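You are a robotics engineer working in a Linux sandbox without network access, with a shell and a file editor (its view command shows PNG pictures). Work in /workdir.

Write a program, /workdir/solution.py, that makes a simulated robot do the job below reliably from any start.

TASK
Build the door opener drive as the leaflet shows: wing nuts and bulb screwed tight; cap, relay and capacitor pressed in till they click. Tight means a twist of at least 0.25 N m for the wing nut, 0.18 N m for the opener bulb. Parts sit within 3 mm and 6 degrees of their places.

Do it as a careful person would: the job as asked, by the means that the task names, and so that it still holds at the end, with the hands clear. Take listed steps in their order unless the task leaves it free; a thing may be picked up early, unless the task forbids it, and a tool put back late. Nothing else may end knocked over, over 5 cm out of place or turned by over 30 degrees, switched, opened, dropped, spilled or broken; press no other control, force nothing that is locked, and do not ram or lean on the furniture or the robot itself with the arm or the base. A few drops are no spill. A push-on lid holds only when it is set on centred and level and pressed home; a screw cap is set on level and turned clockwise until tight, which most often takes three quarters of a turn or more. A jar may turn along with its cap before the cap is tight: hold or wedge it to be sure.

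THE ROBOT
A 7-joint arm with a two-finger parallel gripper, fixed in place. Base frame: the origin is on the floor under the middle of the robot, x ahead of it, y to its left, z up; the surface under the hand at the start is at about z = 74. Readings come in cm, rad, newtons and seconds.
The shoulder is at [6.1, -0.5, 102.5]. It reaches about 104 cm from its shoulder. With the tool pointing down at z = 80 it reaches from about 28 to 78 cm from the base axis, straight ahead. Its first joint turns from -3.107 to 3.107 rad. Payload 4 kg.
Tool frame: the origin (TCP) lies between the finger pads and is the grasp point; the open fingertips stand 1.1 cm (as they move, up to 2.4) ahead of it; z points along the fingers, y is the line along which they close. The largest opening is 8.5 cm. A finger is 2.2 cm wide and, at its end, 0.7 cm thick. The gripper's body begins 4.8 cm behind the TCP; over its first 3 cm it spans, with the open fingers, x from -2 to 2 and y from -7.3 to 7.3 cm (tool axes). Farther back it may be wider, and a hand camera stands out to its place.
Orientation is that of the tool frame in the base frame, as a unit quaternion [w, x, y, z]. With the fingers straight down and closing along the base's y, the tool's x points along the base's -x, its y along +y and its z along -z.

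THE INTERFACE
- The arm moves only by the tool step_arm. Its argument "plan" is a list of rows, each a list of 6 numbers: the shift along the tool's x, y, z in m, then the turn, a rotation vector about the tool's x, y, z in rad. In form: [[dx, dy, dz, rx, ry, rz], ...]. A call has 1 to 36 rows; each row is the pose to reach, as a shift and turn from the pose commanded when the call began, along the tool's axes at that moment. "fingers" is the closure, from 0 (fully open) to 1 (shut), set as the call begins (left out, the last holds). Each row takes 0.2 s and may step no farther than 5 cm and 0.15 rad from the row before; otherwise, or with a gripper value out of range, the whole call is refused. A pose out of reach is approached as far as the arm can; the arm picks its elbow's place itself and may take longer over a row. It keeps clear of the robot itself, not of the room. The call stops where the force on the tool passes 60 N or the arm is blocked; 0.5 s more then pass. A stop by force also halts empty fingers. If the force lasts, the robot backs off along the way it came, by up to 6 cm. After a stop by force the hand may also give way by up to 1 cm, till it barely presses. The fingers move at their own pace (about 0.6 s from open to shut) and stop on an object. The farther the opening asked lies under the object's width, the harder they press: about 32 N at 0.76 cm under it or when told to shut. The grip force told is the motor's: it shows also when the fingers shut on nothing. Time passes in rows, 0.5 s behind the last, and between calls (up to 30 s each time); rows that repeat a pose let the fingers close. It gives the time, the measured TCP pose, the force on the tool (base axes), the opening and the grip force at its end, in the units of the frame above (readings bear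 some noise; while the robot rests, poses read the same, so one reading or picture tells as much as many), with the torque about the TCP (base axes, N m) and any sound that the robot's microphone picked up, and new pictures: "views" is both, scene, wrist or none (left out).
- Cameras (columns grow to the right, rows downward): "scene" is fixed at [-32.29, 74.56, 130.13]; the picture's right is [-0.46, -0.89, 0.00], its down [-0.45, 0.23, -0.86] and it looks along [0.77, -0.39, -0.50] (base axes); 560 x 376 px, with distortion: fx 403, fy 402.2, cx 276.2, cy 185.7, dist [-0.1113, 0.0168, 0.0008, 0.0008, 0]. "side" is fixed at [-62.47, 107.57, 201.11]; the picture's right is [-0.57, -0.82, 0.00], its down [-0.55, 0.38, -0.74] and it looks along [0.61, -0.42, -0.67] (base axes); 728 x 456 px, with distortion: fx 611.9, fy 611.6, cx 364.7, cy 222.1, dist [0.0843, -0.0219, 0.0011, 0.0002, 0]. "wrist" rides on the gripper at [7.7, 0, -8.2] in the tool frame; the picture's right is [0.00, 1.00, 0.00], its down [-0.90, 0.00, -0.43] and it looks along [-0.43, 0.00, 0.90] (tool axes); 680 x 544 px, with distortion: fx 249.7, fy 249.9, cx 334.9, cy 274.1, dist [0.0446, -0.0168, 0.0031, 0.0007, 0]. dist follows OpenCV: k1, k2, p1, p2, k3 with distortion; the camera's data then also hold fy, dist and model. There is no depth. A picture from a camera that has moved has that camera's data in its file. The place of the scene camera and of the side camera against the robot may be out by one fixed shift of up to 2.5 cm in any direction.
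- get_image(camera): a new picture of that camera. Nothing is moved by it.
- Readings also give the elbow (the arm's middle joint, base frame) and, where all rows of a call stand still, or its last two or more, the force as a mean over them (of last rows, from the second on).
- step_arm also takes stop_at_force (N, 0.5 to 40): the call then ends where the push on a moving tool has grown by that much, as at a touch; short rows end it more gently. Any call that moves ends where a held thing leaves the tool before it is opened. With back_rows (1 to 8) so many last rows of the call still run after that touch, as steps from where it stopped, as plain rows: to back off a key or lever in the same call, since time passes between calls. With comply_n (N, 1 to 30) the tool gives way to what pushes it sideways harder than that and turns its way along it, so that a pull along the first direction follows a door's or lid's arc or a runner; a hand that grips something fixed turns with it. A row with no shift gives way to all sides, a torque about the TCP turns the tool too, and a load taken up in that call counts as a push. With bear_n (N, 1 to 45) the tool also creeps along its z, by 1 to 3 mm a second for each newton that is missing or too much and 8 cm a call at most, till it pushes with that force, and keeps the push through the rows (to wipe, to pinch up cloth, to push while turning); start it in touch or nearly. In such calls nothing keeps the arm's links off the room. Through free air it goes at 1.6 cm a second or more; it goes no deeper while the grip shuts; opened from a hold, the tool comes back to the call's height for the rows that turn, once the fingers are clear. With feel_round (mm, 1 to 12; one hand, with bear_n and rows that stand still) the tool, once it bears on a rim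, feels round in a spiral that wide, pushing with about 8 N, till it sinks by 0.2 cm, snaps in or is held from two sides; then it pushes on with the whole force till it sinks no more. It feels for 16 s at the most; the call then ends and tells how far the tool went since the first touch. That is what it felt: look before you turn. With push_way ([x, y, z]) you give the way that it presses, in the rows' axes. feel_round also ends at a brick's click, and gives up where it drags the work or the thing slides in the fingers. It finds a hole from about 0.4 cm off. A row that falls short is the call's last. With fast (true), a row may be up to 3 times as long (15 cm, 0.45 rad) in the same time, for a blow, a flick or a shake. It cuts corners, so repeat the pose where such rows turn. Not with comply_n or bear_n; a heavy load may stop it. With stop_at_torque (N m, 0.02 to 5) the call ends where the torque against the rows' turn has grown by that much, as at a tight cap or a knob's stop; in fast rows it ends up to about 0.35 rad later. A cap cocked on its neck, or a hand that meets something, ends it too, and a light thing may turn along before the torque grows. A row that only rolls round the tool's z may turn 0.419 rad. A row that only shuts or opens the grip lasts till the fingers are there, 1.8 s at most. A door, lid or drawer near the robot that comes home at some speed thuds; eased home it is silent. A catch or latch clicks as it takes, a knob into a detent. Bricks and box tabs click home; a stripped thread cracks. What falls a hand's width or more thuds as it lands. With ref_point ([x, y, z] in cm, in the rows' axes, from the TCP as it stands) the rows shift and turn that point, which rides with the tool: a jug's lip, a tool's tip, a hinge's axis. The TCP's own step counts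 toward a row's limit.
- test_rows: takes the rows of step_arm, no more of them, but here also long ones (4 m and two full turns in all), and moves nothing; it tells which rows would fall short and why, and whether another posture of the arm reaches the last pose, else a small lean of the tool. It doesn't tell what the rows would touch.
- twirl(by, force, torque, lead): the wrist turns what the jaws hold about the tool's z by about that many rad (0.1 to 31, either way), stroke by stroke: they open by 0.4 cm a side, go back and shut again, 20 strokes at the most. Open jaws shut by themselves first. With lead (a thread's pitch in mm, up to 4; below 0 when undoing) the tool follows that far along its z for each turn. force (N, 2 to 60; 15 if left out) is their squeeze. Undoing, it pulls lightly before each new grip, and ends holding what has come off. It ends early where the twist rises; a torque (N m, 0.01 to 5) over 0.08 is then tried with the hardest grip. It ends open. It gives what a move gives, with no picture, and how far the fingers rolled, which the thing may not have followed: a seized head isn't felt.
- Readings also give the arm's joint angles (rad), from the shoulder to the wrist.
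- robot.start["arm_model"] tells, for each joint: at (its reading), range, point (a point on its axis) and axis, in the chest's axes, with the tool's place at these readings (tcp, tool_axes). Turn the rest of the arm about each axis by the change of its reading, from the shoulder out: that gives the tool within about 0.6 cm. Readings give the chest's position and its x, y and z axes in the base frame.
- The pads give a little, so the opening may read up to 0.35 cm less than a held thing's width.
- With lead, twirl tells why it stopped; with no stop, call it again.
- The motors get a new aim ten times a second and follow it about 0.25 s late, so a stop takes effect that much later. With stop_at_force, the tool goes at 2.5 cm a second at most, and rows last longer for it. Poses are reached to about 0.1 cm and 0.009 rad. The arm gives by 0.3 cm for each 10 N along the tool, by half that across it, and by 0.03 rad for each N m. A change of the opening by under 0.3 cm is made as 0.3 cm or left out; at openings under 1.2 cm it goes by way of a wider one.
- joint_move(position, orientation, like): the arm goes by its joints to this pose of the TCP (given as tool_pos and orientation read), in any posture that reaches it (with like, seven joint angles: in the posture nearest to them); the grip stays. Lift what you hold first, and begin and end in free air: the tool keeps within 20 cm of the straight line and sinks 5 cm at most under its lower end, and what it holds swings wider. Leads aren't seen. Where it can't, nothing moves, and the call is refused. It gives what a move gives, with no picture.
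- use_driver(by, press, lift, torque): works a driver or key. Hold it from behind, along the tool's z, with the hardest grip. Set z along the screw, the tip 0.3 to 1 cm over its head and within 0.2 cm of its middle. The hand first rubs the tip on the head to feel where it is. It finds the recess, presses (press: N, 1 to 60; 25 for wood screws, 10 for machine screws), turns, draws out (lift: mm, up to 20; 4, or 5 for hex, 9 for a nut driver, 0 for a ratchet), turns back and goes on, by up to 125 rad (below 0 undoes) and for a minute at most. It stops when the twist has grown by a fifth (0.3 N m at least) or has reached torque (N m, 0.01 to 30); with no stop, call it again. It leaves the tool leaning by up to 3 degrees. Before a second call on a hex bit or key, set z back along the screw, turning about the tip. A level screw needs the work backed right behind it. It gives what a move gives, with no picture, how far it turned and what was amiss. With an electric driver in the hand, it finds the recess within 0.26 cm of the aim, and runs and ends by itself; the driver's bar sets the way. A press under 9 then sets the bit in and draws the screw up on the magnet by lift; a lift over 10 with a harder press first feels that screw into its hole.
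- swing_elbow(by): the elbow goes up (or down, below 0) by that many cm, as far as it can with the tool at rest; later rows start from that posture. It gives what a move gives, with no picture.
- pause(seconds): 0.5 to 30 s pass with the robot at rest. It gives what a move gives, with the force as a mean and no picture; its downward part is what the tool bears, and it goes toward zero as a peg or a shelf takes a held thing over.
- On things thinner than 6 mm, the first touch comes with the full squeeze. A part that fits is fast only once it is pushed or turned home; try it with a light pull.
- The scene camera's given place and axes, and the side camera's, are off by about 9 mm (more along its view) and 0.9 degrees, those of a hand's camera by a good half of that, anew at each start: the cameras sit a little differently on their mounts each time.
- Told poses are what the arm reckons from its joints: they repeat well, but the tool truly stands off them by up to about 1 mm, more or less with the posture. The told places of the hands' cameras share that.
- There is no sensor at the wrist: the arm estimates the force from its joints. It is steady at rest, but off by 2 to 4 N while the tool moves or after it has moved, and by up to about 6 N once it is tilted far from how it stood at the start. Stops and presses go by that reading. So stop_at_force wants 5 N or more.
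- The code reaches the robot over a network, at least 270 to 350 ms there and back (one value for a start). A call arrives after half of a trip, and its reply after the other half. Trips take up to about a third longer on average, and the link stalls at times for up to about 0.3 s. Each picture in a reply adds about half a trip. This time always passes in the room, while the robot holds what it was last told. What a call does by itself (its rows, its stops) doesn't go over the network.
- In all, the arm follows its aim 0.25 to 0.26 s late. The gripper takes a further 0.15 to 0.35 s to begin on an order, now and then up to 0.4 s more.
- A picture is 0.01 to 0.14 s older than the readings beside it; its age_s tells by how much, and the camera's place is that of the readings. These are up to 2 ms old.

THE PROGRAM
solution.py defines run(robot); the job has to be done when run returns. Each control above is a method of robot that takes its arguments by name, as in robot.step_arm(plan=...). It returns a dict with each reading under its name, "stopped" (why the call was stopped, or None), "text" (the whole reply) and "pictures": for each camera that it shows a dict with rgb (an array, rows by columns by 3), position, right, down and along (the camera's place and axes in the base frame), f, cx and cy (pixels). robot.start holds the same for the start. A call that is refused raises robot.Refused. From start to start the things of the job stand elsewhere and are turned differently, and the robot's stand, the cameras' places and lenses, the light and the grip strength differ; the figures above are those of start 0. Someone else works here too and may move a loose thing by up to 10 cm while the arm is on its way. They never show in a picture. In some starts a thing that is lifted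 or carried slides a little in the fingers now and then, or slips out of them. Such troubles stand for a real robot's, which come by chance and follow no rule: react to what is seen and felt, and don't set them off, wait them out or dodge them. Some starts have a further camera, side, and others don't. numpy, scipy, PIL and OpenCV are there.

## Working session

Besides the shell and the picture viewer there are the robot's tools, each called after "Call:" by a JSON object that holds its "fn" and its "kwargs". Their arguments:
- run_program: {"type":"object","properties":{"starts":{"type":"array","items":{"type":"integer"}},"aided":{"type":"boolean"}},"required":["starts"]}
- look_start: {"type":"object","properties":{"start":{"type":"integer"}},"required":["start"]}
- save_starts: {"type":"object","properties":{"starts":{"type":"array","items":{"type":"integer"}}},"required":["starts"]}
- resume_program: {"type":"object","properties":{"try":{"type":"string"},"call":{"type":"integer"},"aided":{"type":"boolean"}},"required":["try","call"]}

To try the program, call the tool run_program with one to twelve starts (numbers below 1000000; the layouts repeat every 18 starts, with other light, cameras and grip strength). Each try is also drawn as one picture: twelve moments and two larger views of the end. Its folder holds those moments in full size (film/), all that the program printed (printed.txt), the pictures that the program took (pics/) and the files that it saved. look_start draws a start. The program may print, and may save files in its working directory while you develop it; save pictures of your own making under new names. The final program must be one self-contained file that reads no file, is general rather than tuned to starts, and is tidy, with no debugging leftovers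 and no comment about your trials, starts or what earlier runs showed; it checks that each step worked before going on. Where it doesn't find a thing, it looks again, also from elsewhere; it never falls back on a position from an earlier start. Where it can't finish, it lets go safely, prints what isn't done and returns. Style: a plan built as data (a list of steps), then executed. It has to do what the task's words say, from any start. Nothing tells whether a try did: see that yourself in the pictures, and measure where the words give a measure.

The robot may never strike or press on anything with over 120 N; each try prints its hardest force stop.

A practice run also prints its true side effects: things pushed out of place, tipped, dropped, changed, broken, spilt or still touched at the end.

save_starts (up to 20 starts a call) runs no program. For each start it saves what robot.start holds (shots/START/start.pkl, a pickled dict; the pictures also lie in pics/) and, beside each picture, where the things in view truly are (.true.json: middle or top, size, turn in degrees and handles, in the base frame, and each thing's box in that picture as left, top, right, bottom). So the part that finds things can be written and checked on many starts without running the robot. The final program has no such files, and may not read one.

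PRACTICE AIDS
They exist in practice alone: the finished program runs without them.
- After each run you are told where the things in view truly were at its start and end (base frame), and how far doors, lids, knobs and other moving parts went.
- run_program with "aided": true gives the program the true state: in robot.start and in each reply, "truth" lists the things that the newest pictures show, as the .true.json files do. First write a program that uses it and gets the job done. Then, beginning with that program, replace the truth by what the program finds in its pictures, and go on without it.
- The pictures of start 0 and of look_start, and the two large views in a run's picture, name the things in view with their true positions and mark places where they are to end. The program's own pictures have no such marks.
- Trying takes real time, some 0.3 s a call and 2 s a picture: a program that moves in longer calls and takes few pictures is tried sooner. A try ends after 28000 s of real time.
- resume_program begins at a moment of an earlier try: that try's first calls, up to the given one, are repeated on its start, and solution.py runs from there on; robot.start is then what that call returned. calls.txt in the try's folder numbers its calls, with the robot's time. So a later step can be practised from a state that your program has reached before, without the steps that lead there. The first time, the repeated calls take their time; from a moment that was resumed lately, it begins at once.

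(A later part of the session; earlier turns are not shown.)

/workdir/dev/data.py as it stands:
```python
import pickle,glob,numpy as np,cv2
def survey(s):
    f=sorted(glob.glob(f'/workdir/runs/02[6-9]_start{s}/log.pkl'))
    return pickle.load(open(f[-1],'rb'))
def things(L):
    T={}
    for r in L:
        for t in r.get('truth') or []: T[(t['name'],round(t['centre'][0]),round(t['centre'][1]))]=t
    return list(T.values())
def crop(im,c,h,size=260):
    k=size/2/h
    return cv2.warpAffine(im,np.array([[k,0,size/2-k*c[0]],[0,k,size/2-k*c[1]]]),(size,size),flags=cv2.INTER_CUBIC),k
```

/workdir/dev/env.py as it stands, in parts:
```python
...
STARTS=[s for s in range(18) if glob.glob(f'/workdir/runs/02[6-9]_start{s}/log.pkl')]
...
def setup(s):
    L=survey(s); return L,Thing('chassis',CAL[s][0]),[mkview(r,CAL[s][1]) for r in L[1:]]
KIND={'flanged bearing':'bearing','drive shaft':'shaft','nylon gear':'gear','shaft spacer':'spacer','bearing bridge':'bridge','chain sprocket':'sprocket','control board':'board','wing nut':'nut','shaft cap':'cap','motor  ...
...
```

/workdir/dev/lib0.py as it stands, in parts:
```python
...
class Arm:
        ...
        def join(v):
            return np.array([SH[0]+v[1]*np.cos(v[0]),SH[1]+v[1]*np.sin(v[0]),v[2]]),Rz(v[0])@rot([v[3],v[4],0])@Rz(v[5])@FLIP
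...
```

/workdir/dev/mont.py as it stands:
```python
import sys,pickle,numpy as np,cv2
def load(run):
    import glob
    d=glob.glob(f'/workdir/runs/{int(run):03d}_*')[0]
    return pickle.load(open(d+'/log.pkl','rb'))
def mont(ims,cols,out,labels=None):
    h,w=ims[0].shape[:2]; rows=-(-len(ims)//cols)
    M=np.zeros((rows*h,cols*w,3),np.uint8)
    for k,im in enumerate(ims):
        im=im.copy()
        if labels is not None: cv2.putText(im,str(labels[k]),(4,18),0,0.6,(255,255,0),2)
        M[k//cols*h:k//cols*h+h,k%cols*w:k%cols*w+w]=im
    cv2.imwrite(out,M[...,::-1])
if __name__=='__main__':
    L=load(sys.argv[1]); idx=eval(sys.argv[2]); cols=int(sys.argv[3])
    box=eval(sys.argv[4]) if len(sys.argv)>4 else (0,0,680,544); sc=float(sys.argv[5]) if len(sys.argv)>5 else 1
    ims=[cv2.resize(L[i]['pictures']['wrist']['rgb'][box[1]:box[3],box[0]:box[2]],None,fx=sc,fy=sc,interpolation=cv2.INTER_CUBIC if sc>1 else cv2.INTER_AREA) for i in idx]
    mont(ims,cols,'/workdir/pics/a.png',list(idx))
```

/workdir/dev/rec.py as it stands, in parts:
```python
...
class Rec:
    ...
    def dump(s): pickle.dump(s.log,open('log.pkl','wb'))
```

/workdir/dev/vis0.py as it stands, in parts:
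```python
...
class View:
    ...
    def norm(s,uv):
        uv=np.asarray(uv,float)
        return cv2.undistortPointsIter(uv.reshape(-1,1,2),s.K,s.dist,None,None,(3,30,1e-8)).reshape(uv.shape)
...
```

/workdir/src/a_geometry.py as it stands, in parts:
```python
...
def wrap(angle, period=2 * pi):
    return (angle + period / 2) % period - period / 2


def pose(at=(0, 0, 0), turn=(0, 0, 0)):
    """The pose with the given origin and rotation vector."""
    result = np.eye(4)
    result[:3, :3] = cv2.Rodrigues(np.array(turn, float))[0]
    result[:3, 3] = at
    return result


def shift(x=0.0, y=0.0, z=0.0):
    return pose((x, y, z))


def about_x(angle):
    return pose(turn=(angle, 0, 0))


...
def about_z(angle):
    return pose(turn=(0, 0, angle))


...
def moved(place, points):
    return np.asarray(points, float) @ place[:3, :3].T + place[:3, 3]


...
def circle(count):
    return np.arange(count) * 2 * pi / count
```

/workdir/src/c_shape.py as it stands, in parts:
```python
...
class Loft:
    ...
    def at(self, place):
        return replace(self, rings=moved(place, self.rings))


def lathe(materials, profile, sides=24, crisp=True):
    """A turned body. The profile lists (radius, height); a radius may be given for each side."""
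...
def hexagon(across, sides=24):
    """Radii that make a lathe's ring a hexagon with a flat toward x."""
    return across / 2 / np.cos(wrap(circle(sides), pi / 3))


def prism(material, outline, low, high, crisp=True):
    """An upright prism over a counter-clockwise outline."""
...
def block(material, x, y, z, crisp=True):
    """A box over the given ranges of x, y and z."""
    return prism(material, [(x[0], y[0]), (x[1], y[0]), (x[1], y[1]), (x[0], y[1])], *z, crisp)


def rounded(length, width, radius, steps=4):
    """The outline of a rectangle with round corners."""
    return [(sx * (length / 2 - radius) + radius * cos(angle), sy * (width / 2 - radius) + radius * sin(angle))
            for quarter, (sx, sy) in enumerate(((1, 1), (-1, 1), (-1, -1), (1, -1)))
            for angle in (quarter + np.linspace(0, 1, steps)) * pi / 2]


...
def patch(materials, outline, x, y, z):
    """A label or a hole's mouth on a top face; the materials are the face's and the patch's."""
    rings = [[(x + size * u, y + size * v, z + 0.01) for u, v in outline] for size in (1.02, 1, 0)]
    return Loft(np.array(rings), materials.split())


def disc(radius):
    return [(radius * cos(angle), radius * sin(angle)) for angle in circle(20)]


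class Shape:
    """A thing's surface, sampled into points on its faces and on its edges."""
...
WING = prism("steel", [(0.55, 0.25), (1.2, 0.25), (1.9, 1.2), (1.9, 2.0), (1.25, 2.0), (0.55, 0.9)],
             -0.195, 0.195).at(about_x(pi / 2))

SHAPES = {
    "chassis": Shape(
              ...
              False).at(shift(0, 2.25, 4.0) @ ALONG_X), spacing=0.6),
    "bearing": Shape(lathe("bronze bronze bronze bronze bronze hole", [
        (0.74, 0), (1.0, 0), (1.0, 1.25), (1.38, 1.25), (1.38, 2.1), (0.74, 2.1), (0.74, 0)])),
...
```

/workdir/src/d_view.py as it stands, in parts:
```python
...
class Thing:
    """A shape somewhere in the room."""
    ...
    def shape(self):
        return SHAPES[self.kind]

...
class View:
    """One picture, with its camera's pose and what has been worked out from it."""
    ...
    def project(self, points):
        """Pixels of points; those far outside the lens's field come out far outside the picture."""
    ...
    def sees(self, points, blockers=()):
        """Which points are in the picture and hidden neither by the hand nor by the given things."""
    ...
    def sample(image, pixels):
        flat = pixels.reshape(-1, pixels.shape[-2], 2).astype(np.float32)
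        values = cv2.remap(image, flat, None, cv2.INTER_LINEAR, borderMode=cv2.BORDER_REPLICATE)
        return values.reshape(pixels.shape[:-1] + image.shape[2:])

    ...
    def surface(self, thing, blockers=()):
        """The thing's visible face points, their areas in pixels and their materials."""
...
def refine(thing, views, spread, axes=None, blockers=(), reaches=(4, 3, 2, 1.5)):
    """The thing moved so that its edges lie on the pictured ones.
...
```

```bash
cd /workdir; python3 - <<'E'
s=open('src/c_shape.py').read()
s=s.replace('''"""Radii that make a lathe's ring a hexagon with a flat toward x."""
    return across / 2 / np.cos(wrap(circle(sides), pi / 3))''','''"""Radii that make a lathe's ring a hexagon with a flat toward y."""
    return across / 2 / np.cos(wrap(circle(sides) - pi / 2, pi / 3))''')
a=s.index('WING = '); b=s.index('SHAPES = {')
s=s[:a]+'''WING = prism("steel", [(0.67, 0.4), (1.16, 0.4), (1.87, 1.17), (1.83, 1.93), (1.2, 1.93), (0.67, 1.03)],
             -0.19, 0.19).at(about_x(pi / 2))
TEETH = [(radius * cos(tooth + side), radius * sin(tooth + side)) for tooth in circle(9)
         for radius, side in ((1.42, -0.24), (2.05, -0.03), (2.05, 0.03), (1.42, 0.24))]

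'''+s[b:]
a=s.index('    "bearing": Shape')
s=s[:a]+'''    "jig": Shape(block("wood", (-5.05, 9.45), (-2.2, 2.2), (0, 0.6)), block("wood", (-9.45, -5.05), (-2.2, 2.2), (0, 2.5)),
                 patch("wood hole", disc(1.35), -7.25, 0, 2.5),
                 *(block("wood", (x - 0.5, x + 0.5), (-0.6, 0.6), (0.6, 3.6)) for x in (-1.05, 7.95)), spacing=0.55),
    "stand": Shape(block("wood", (-2.5, 2.5), (-2.5, 2.5), (0, 4.5)), patch("wood hole", disc(0.75), 0, 0, 4.5),
                   spacing=0.55),
    "leaflet": Shape(block("paper", (-21, 21), (0, 31.6), (-0.1, 0)).at(about_x(radians(57))), spacing=1.5),
    "bearing": Shape(lathe("bronze bronze bronze bronze bronze hole", [
        (0.7, 0), (0.98, 0), (0.98, 1.22), (1.37, 1.22), (1.37, 2.05), (0.7, 2.05), (0.7, 0)])),
    "shaft": Shape(lathe("steel", [(0, 0), (hexagon(1.15, 12), 0), (hexagon(1.15, 12), 10.7),
                                   (0.43, 10.7), (0.43, 11.8), (0, 11.8)], 12)),
    "gear": Shape(lathe("white", [(0.6, 0), (3.1, 0), (3.1, 1.95), (1.2, 1.95)], crisp=False),
                  lathe("white white hole", [(1.28, 1.95), (1.28, 3.13), (hexagon(1.16), 3.13), (hexagon(1.16), 0)]),
                  spacing=0.4),
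    "spacer": Shape(lathe("black black black hole", [(0.7, 0), (1.1, 0), (1.1, 1.14), (0.7, 1.14), (0.7, 0)])),
    "bridge": Shape(prism("steel", rounded(14.54, 3.56, 0.78), 0, 0.72),
                    *(patch("steel hole", disc(radius), x, 0, 0.72) for radius, x in ((1.04, 0), (0.45, -5.8), (0.45, 5.8))),
                    spacing=0.5),
    "nut": Shape(lathe("steel steel steel hole", [(0.42, 0), (0.85, 0), (0.89, 0.87), (0.42, 0.87), (0.42, 0)], 16),
                 WING, WING.at(about_z(pi)), spacing=0.28),
    "sprocket": Shape(prism("black", TEETH, 0, 0.45),
                      lathe("black black hole", [(1.19, 0.45), (1.19, 1.57), (hexagon(1.18), 1.57), (hexagon(1.18), 0.45)])),
    "cap": Shape(lathe("red", [(0, 0), (0.88, 0), (0.88, 1.38), (0.72, 1.55), (0, 1.55)]), spacing=0.3),
    "board": Shape(block("green", (-4.5, 4.5), (-0.08, 0.08), (0, 6.0)),
                   block("white", (-3.04, 3.04), (-0.75, 0.75), (5.6, 7.0)), spacing=0.45),
    "bulb": Shape(lathe("grey grey grey grey white white white white white white white white", [
        (0, 0), (0.7, 0), (1.25, 0.5), (1.25, 2.3), (1.35, 2.3), (1.5, 3.3), (2.05, 4.9), (2.3, 6.1), (2.16, 6.89),
        (1.76, 7.58), (1.15, 8.09), (0.6, 8.32), (0, 8.4)]), spacing=0.45),
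    "capacitor": Shape(lathe("steel steel yellow steel black", [
        (0, 0), (1.7, 0), (1.7, 2.7), (1.7, 4.9), (1.7, 5.6), (0, 5.6)]), spacing=0.4),
    "relay": Shape(block("blue", (-1.38, 1.38), (-1.38, 1.38), (0, 2.95))),
}
'''
open('src/c_shape.py','w').write(s)
E
cat > /tmp/t.py <<'E'
exec(open('/workdir/dev/env.py').read())
F=np.array([[1/3,1/3,1/3],[1,0,-1],[-.5,1,-.5]])
from collections import defaultdict
D=defaultdict(list)
for s in STARTS:
    L,ch,V=setup(s); C=ch.place
    X,Y=np.meshgrid(np.arange(-50,50,1.5),np.arange(-20,13,1.5)); m=(abs(X)>18)|(abs(Y)>11); P=moved(C,np.c_[X[m],Y[m],0*X[m]])
    tabs=[]
    for v in V:
        v.log=np.log(v.image+8)@F.T.astype(np.float32); p=P[v.sees(P)]; c=View.sample(v.log,v.project(p)); w=1/norm(p-v.eye,axis=1)**3
        v.tab=np.array([np.quantile(c[:,k],0.5,weights=w,method='inverted_cdf') for k in range(3)]); tabs.append(v.tab); v.tc=c[np.random.choice(len(c),300,p=w/w.sum())]
    tint=np.median(tabs,0)
    if s<6: print(s,tint.round(2),np.std(tabs,0).round(2))
    for v in V: v.base=np.array([v.tab[0],tint[1],tint[2]]); D['table'].append(v.tc-v.base)
    th=[ch,Thing('jig',C@shift(32.05,8.5)),Thing('stand',C@shift(-25,10.5))]
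    for t in things(L):
        k=KIND.get(t['name'])
        if k in ('bearing','gear','spacer','bridge','nut','sprocket','cap','relay','shaft'):
            th.append(refine(Thing(k,pose((*t['centre'][:2],C[2,3]+{'shaft':0.5,'bridge':0.9}.get(k,0)),(0,0,radians(t['yaw'])))),V,(0.2,0.2,0,0,0,0),reaches=(2,)))
        if 'leaflet' in t['name']: th.append(Thing('leaflet',pose((*t['centre'][:2],74),(0,0,radians(t['yaw'])))@shift(0,-9.65)))
        if k in ('board','bulb','capacitor'):
            for v in V:
                c=np.array(t['centre'])+[0,0,0.5]; 
                if v.sees(c[None])[0] and norm(c-v.eye)<45:
                    q=v.project(c+np.random.uniform(-1.2,1.2,(60,3))*[1,1,0]); z=View.sample(v.log,q)-v.base
                    if k=='board': D['green'].append(z[z[:,2]>0.25])
                    if k=='capacitor': D['yellow'].append(z[z[:,1]>0.2]); D['cap steel'].append(z[z[:,1]<-0.3])
                    if k=='bulb': D['bulb'].append(z[z[:,0]>0.3])
    for t in th:
        for v in V:
            if norm(t.middle-v.eye)>48: continue
            p,a,m=v.surface(t)
            if not len(p): continue
            idx=cv2.BFMatcher().match(p.astype(np.float32),moved(t.place,t.shape.points).astype(np.float32)) if len(p)<700 else None
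            nz=np.array([(t.shape.normals@t.place[2,:3])[i.trainIdx] for i in idx]) if idx else np.ones(len(p))
            k=np.random.choice(len(p),60,p=a/a.sum()); z=View.sample(v.log,v.project(p[k]))-v.base
            for name in set(m[k]):
                for up in (0,1):
                    D[f'{t.kind} {name} {"up" if up else "side"}'].append(z[(m[k]==name)&((nz[k]>0.5)==up)])
for k in sorted(D):
    z=np.vstack(D[k])
    if len(z)>300 and 'chassis' not in k: q=np.quantile(z,[0.05,0.5,0.95],axis=0); print(f'{k:22s}',len(z),'  '.join(f'{a:.2f} [{b:.2f}] {c:.2f}' for a,b,c in q.T))
pickle.dump({k:np.vstack(v) for k,v in D.items()},open('/tmp/col.pkl','wb'))
E
python3 /tmp/t.py
```

```text
0 [ 4.56  0.53 -0.  ] [0.06 0.02 0.  ]
1 [4.7  0.41 0.01] [0.05 0.02 0.  ]
2 [4.6  0.52 0.  ] [0.04 0.02 0.  ]
3 [4.67 0.55 0.  ] [0.06 0.02 0.  ]
4 [ 4.47  0.57 -0.01] [0.06 0.02 0.  ]
5 [4.55 0.5  0.01] [0.04 0.01 0.  ]
bearing bronze side    5689 -1.35 [-0.84] -0.17  0.29 [0.85] 1.36  0.01 [0.17] 0.33
bearing bronze up      11269 -0.19 [0.11] 0.59  0.18 [0.52] 0.64  0.13 [0.18] 0.21
bearing hole side      3142 -1.68 [-1.05] -0.25  0.48 [0.88] 1.23  -0.08 [0.18] 0.29
bridge hole up         585 -1.58 [-0.69] -0.18  -0.46 [-0.11] 0.12  -0.04 [0.01] 0.05
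bridge steel side      320 -0.45 [-0.16] 0.14  -0.41 [-0.25] -0.02  -0.03 [-0.01] 0.02
bridge steel up        6955 -0.57 [0.53] 0.79  -0.57 [-0.49] -0.14  -0.02 [-0.00] 0.02
bulb                   6778 0.66 [0.82] 0.91  -0.50 [-0.46] -0.41  -0.01 [0.00] 0.01
cap red side           3787 -1.16 [-0.77] -0.33  0.36 [0.74] 1.06  -0.50 [-0.38] -0.18
cap red up             6113 -0.27 [-0.02] 0.15  0.30 [0.46] 0.63  -0.49 [-0.42] -0.29
cap steel              3838 0.25 [0.67] 0.94  -0.62 [-0.53] -0.37  -0.03 [-0.01] 0.03
gear white side        2999 -0.76 [-0.10] 0.56  -0.43 [-0.36] -0.24  -0.01 [0.01] 0.03
gear white up          6691 0.52 [0.76] 0.86  -0.44 [-0.40] -0.37  0.01 [0.02] 0.02
green                  5998 -0.34 [-0.07] 0.14  -0.84 [-0.75] -0.57  0.31 [0.43] 0.61
jig hole up            586 -1.26 [-0.62] -0.34  0.05 [0.19] 0.32  0.03 [0.07] 0.11
jig wood side          1222 -0.62 [-0.33] -0.12  0.09 [0.18] 0.26  0.04 [0.07] 0.09
jig wood up            7792 -0.60 [0.23] 0.45  -0.11 [0.09] 0.22  0.04 [0.07] 0.10
leaflet paper up       7011 -0.36 [0.40] 0.61  -0.47 [-0.37] -0.33  -0.00 [0.01] 0.03
nut hole side          1470 -1.12 [-0.36] 0.16  -0.55 [-0.47] -0.19  -0.03 [-0.01] 0.01
nut steel side         7511 -0.69 [-0.24] 0.26  -0.50 [-0.29] -0.04  -0.03 [-0.01] 0.01
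nut steel up           10459 0.03 [0.39] 0.62  -0.57 [-0.49] -0.36  -0.02 [-0.01] 0.00
relay blue side        4232 -0.89 [-0.60] -0.21  -1.51 [-1.24] -0.63  -0.20 [-0.15] -0.09
relay blue up          4828 -0.02 [0.09] 0.22  -1.48 [-1.33] -1.00  -0.14 [-0.11] -0.09
shaft steel side       9548 -0.49 [-0.22] 0.29  -0.38 [0.05] 0.21  -0.02 [0.05] 0.08
shaft steel up         1012 -0.29 [0.27] 0.53  -0.59 [-0.49] -0.18  -0.02 [-0.01] 0.01
spacer black side      3238 -1.55 [-1.03] -0.50  -0.38 [-0.11] 0.09  -0.06 [-0.02] 0.01
spacer black up        4716 -0.62 [-0.43] -0.08  -0.51 [-0.42] -0.28  -0.04 [-0.02] -0.00
spacer hole side       1706 -2.05 [-1.32] -0.69  -0.49 [-0.34] -0.04  -0.08 [-0.03] 0.01
sprocket black side    3204 -1.38 [-0.79] -0.33  -0.53 [-0.36] -0.14  -0.06 [-0.02] 0.00
sprocket black up      5761 -1.35 [-0.33] 0.05  -0.61 [-0.48] -0.25  -0.04 [-0.02] 0.01
sprocket hole side     635 -2.09 [-1.24] -0.44  -0.62 [-0.46] -0.04  -0.08 [-0.03] 0.01
stand hole up          360 -0.67 [-0.38] -0.18  -0.08 [0.06] 0.18  0.03 [0.06] 0.09
stand wood side        5134 -0.62 [-0.29] -0.10  0.07 [0.14] 0.26  0.03 [0.06] 0.08
stand wood up          5246 -0.35 [0.15] 0.37  -0.09 [0.07] 0.11  0.02 [0.06] 0.08
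table                  107700 -0.35 [-0.00] 0.35  -0.43 [0.00] 0.12  -0.02 [0.00] 0.07
yellow                 3872 0.10 [0.31] 0.43  0.34 [0.66] 0.90  0.25 [0.38] 0.50
```

```bash
cd /workdir; ls -la . src dev; wc -l src/*.py; cat src/a_geometry.py src/b_hand.py
```

```text
.:
total 36
drwxr-xr-x  8 agent agent 4096 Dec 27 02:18 .
drwxr-xr-x 22 root  root  4096 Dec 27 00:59 ..
drwxr-xr-x  2 agent agent 4096 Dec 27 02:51 dev
drwxr-xr-x  2 agent agent 4096 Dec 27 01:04 pics
drwxr-xr-x 43 agent agent 4096 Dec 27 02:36 runs
drwxr-xr-x 20 agent agent 4096 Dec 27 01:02 shots
-rw-r--r--  1 agent agent   45 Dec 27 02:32 solution.py
drwxr-xr-x  2 agent agent 4096 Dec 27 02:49 src
drwxr-xr-x  3 agent agent 4096 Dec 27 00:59 start0

dev:
total 132
drwxr-xr-x 2 agent agent  4096 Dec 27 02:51 .
drwxr-xr-x 8 agent agent  4096 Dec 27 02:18 ..
-rw-r--r-- 1 agent agent  5306 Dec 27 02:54 cal.pkl
-rw-r--r-- 1 agent agent  2313 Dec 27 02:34 collect.py
-rw-r--r-- 1 agent agent   486 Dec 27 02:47 data.py
-rw-r--r-- 1 agent agent  5082 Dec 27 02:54 env.py
-rw-r--r-- 1 agent agent  2739 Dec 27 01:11 fit0.py
-rw-r--r-- 1 agent agent  9455 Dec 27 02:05 lib0.py
-rw-r--r-- 1 agent agent   196 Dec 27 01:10 m4.pkl
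-rw-r--r-- 1 agent agent   958 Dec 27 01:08 mont.py
-rw-r--r-- 1 agent agent   537 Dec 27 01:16 pr.py
-rw-r--r-- 1 agent agent   650 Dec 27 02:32 rec.py
-rw-r--r-- 1 agent agent 10066 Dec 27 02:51 sift.pkl
-rw-r--r-- 1 agent agent   784 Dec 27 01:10 t1.py
-rw-r--r-- 1 agent agent   680 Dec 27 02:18 t10.py
-rw-r--r-- 1 agent agent  1126 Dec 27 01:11 t2.py
-rw-r--r-- 1 agent agent  1186 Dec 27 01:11 t3.py
-rw-r--r-- 1 agent agent  1682 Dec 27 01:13 t4.py
-rw-r--r-- 1 agent agent   929 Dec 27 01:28 t5.py
-rw-r--r-- 1 agent agent  1261 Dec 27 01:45 t6.py
-rw-r--r-- 1 agent agent   700 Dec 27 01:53 t7.py
-rw-r--r-- 1 agent agent   405 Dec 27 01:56 t8.py
-rw-r--r-- 1 agent agent   811 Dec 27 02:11 t9.py
-rw-r--r-- 1 agent agent   239 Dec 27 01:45 truth.py
-rw-r--r-- 1 agent agent  4533 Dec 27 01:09 vis0.py
-rw-r--r-- 1 agent agent   447 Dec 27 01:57 ws.py

src:
total 48
drwxr-xr-x 2 agent agent  4096 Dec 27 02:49 .
drwxr-xr-x 8 agent agent  4096 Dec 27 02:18 ..
-rw-r--r-- 1 agent agent  2423 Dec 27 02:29 a_geometry.py
-rw-r--r-- 1 agent agent  4828 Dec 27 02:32 b_hand.py
-rw-r--r-- 1 agent agent 11657 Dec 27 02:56 c_shape.py
-rw-r--r-- 1 agent agent  9236 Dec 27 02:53 d_view.py
-rw-r--r-- 1 agent agent  2709 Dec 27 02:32 f_arm.py
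   94 src/a_geometry.py
  110 src/b_hand.py
  196 src/c_shape.py
  176 src/d_view.py
   58 src/f_arm.py
  634 total
"""Builds the door opener drive in the order of its leaflet.

The wrist camera is calibrated on the chassis, and every thing is found by matching a model of its
shape and colours to the pictures. PLAN, at the end of the file, lists the steps; each one is
carried out, checked by sight and by feel, and tried again where the check fails.

Lengths are in cm, angles in rad, and poses are 4 x 4 matrices in the robot's base frame.
"""
import itertools
from dataclasses import dataclass, field, replace
from math import cos, pi, radians, sin

import cv2
import numpy as np
from numpy.linalg import inv, norm
from scipy.spatial.transform import Rotation

TABLE_HEIGHT = 74.0
UP = np.array([0.0, 0.0, 1.0])


class Setback(Exception):
    """A move or a check did not work out; the step may be tried again."""


# ---------------------------------------------------------------------------------------- geometry

def unit(vectors):
    return vectors / np.maximum(norm(vectors, axis=-1, keepdims=True), 1e-12)


def wrap(angle, period=2 * pi):
    return (angle + period / 2) % period - period / 2


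def pose(at=(0, 0, 0), turn=(0, 0, 0)):
    """The pose with the given origin and rotation vector."""
    result = np.eye(4)
    result[:3, :3] = cv2.Rodrigues(np.array(turn, float))[0]
    result[:3, 3] = at
    return result


def shift(x=0.0, y=0.0, z=0.0):
    return pose((x, y, z))


def about_x(angle):
    return pose(turn=(angle, 0, 0))


def about_y(angle):
    return pose(turn=(0, angle, 0))


def about_z(angle):
    return pose(turn=(0, 0, angle))


def frame(at, z_axis, y_hint):
    """The pose at a point whose z is given and whose y lies as near to the hint as it can."""
    z_axis = unit(np.array(z_axis, float))
    x_axis = unit(np.cross(y_hint, z_axis))
    result = np.eye(4)
    result[:3] = np.column_stack([x_axis, np.cross(z_axis, x_axis), z_axis, at])
    return result


def moved(place, points):
    return np.asarray(points, float) @ place[:3, :3].T + place[:3, 3]


def turn_of(place):
    return Rotation.from_matrix(place[:3, :3]).as_rotvec()


def yaw_of(place):
    return np.arctan2(place[1, 0], place[0, 0])


def tilt_of(place):
    return np.arccos(np.clip(place[2, 2], -1, 1))


def heading(angle):
    return np.array([cos(angle), sin(angle), 0.0])


def distance(one, other):
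    return norm(one[:3, 3] - other[:3, 3])


def circle(count):
    return np.arange(count) * 2 * pi / count


# ------------------------------------------------------------------------- the arm's and hand's build

SHOULDER = np.array([6.0, 0.0, 102.5])
UPPER_ARM, FOREARM, HAND_LENGTH = 42.08, 31.43, 30.95
LOWEST_JOINTS = np.array([-2.6, -2.15, -3.0, 0.3, -3.0, -2.0, -3.0])
HIGHEST_JOINTS = np.array([1.7, 2.15, 3.0, 2.48, 3.0, 2.0, 3.0])
SWIVELS = np.array([0.0, -0.4, 0.4, -0.8, 0.8, -1.2, 1.2])
FULL_OPENING = 8.5


def spins(axis, angles):
    """Rotation matrices about the y (1) or z (2) axis, one for each angle."""
    first, second = (axis + 1) % 3, (axis + 2) % 3
    result = np.zeros((len(angles), 3, 3))
    result[:, axis, axis] = 1
    result[:, first, first] = result[:, second, second] = np.cos(angles)
    result[:, second, first] = np.sin(angles)
    result[:, first, second] = -np.sin(angles)
    return result


def tool_poses(joints):
    """The tool's pose for each row of joint angles."""
    q = np.atleast_2d(joints).T
    upper = spins(2, q[0]) @ spins(1, q[1])
    fore = upper @ spins(2, -q[2]) @ spins(1, q[3])
    hand = fore @ spins(2, -q[4]) @ spins(1, q[5]) @ spins(2, pi - q[6])
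    result = np.tile(np.eye(4), (len(hand), 1, 1))
    result[:, :3, :3] = hand
    result[:, :3, 3] = (SHOULDER + UPPER_ARM * upper[:, :, 2] + FOREARM * fore[:, :, 2]
                        + HAND_LENGTH * hand[:, :, 2])
    return result


def wrist_of(tool):
    return tool[:3, 3] - HAND_LENGTH * tool[:3, 2] - SHOULDER


def postures(tool, swivels=SWIVELS):
    """The sets of joint angles that reach a pose: several elbow swivels, both wrist flips."""
    wrist = wrist_of(tool)
    bend = (wrist @ wrist - UPPER_ARM ** 2 - FOREARM ** 2) / (2 * UPPER_ARM * FOREARM)
    if abs(bend) > 1:
        return np.zeros((0, 7))
    q3 = np.array(swivels, float)
    q4 = np.full_like(q3, np.arccos(bend))
    ahead, aside = FOREARM * np.sin(q4) * np.cos(q3), -FOREARM * np.sin(q4) * np.sin(q3)
    along = UPPER_ARM + FOREARM * bend
    span = np.hypot(ahead, along)
    dip = np.arccos(np.clip(wrist[2] / span, -1, 1))
    q2 = dip - np.arctan2(ahead, along)
    q1 = np.arctan2(wrist[1], wrist[0]) - np.arctan2(aside, span * np.sin(dip))
    fore = spins(2, q1) @ spins(1, q2) @ spins(2, -q3) @ spins(1, q4)
    rest = fore.transpose(0, 2, 1) @ tool[:3, :3]
    q5 = -np.arctan2(rest[:, 1, 2], rest[:, 0, 2])
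    q6 = np.arccos(np.clip(rest[:, 2, 2], -1, 1))
    q7 = pi - np.arctan2(rest[:, 2, 1], -rest[:, 2, 0])
    found = wrap(np.vstack([np.column_stack([q1, q2, q3, q4, q5, q6, q7]),
                            np.column_stack([q1, q2, q3, q4, q5 + pi, -q6, q7 + pi])]))
    return found[((found > LOWEST_JOINTS) & (found < HIGHEST_JOINTS)).all(axis=1)]


def strain(joints):
    """How awkward each posture is: elbow swung out, wrist flipped or straight, joints near their ends."""
    q = np.atleast_2d(joints)
    spare = np.minimum(q - LOWEST_JOINTS, HIGHEST_JOINTS - q)
    return (0.8 * abs(q[:, 2]) + 0.3 * abs(q[:, 4]) + 4 * np.maximum(0.3 - spare, 0).sum(axis=1)
            + 3 * np.maximum(0.35 - abs(q[:, 5]), 0))


def within_reach(tool, reach=70.5):
    """The pose, drawn in level toward the shoulder if the arm would not reach it."""
    wrist = wrist_of(tool)
    allowed = np.sqrt(max(reach ** 2 - wrist[2] ** 2, 0))
    return shift(*-unit(wrist[:2]) * max(norm(wrist[:2]) - allowed, 0)) @ tool


def fingertip(opening):
    """How far the fingertips stand ahead of the TCP."""
    return np.sqrt(5.6 ** 2 - (opening / 2 - 0.6) ** 2) - 3.147


def hand_boxes(opening):
    """Boxes (low corner, high corner) round the hand in the tool frame; the first six are fingers."""
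    tip, half = fingertip(opening), opening / 2
    boxes = []
    for wide, thick, back, front in ((1.1, 0.75, 2.0, 0.0), (1.1, 1.45, 4.0, 2.0), (1.6, 3.1, 5.9, 4.0)):
        boxes.append([(-wide, half, tip - back), (wide, half + thick, tip - front)])
        boxes.append([(-wide, -half - thick, tip - back), (wide, -half, tip - front)])
    links = max(6.4, half + 3.1)
    boxes += [[(-2.0, -links, -9.5), (2.0, links, tip - 5.9)],
              [(-5.4, -3.3, -35.0), (5.4, 3.3, -8.0)], [(-3.3, -5.4, -35.0), (3.3, 5.4, -8.0)],
              [(5.0, -2.5, -12.0), (10.2, 2.5, -6.6)], [(0.0, -4.7, -21.0), (8.5, 4.7, -14.0)]]
    return np.array(boxes)


def corners(boxes):
    picks = np.array(list(itertools.product((0, 1), repeat=3)))
    return boxes[:, picks, np.arange(3)]


def box_gaps(boxes, points):
    """For each box, its distance from the nearest point; below zero where a point is inside."""
    if not len(points):
        return np.full(len(boxes), np.inf)
    beyond = abs(points.T[None] - boxes.mean(axis=1)[:, :, None]) - np.diff(boxes, axis=1)[:, 0, :, None] / 2
    outside = np.sqrt((np.maximum(beyond, 0) ** 2).sum(axis=1))
    return (outside + np.minimum(beyond.max(axis=1), 0)).min(axis=1)
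```

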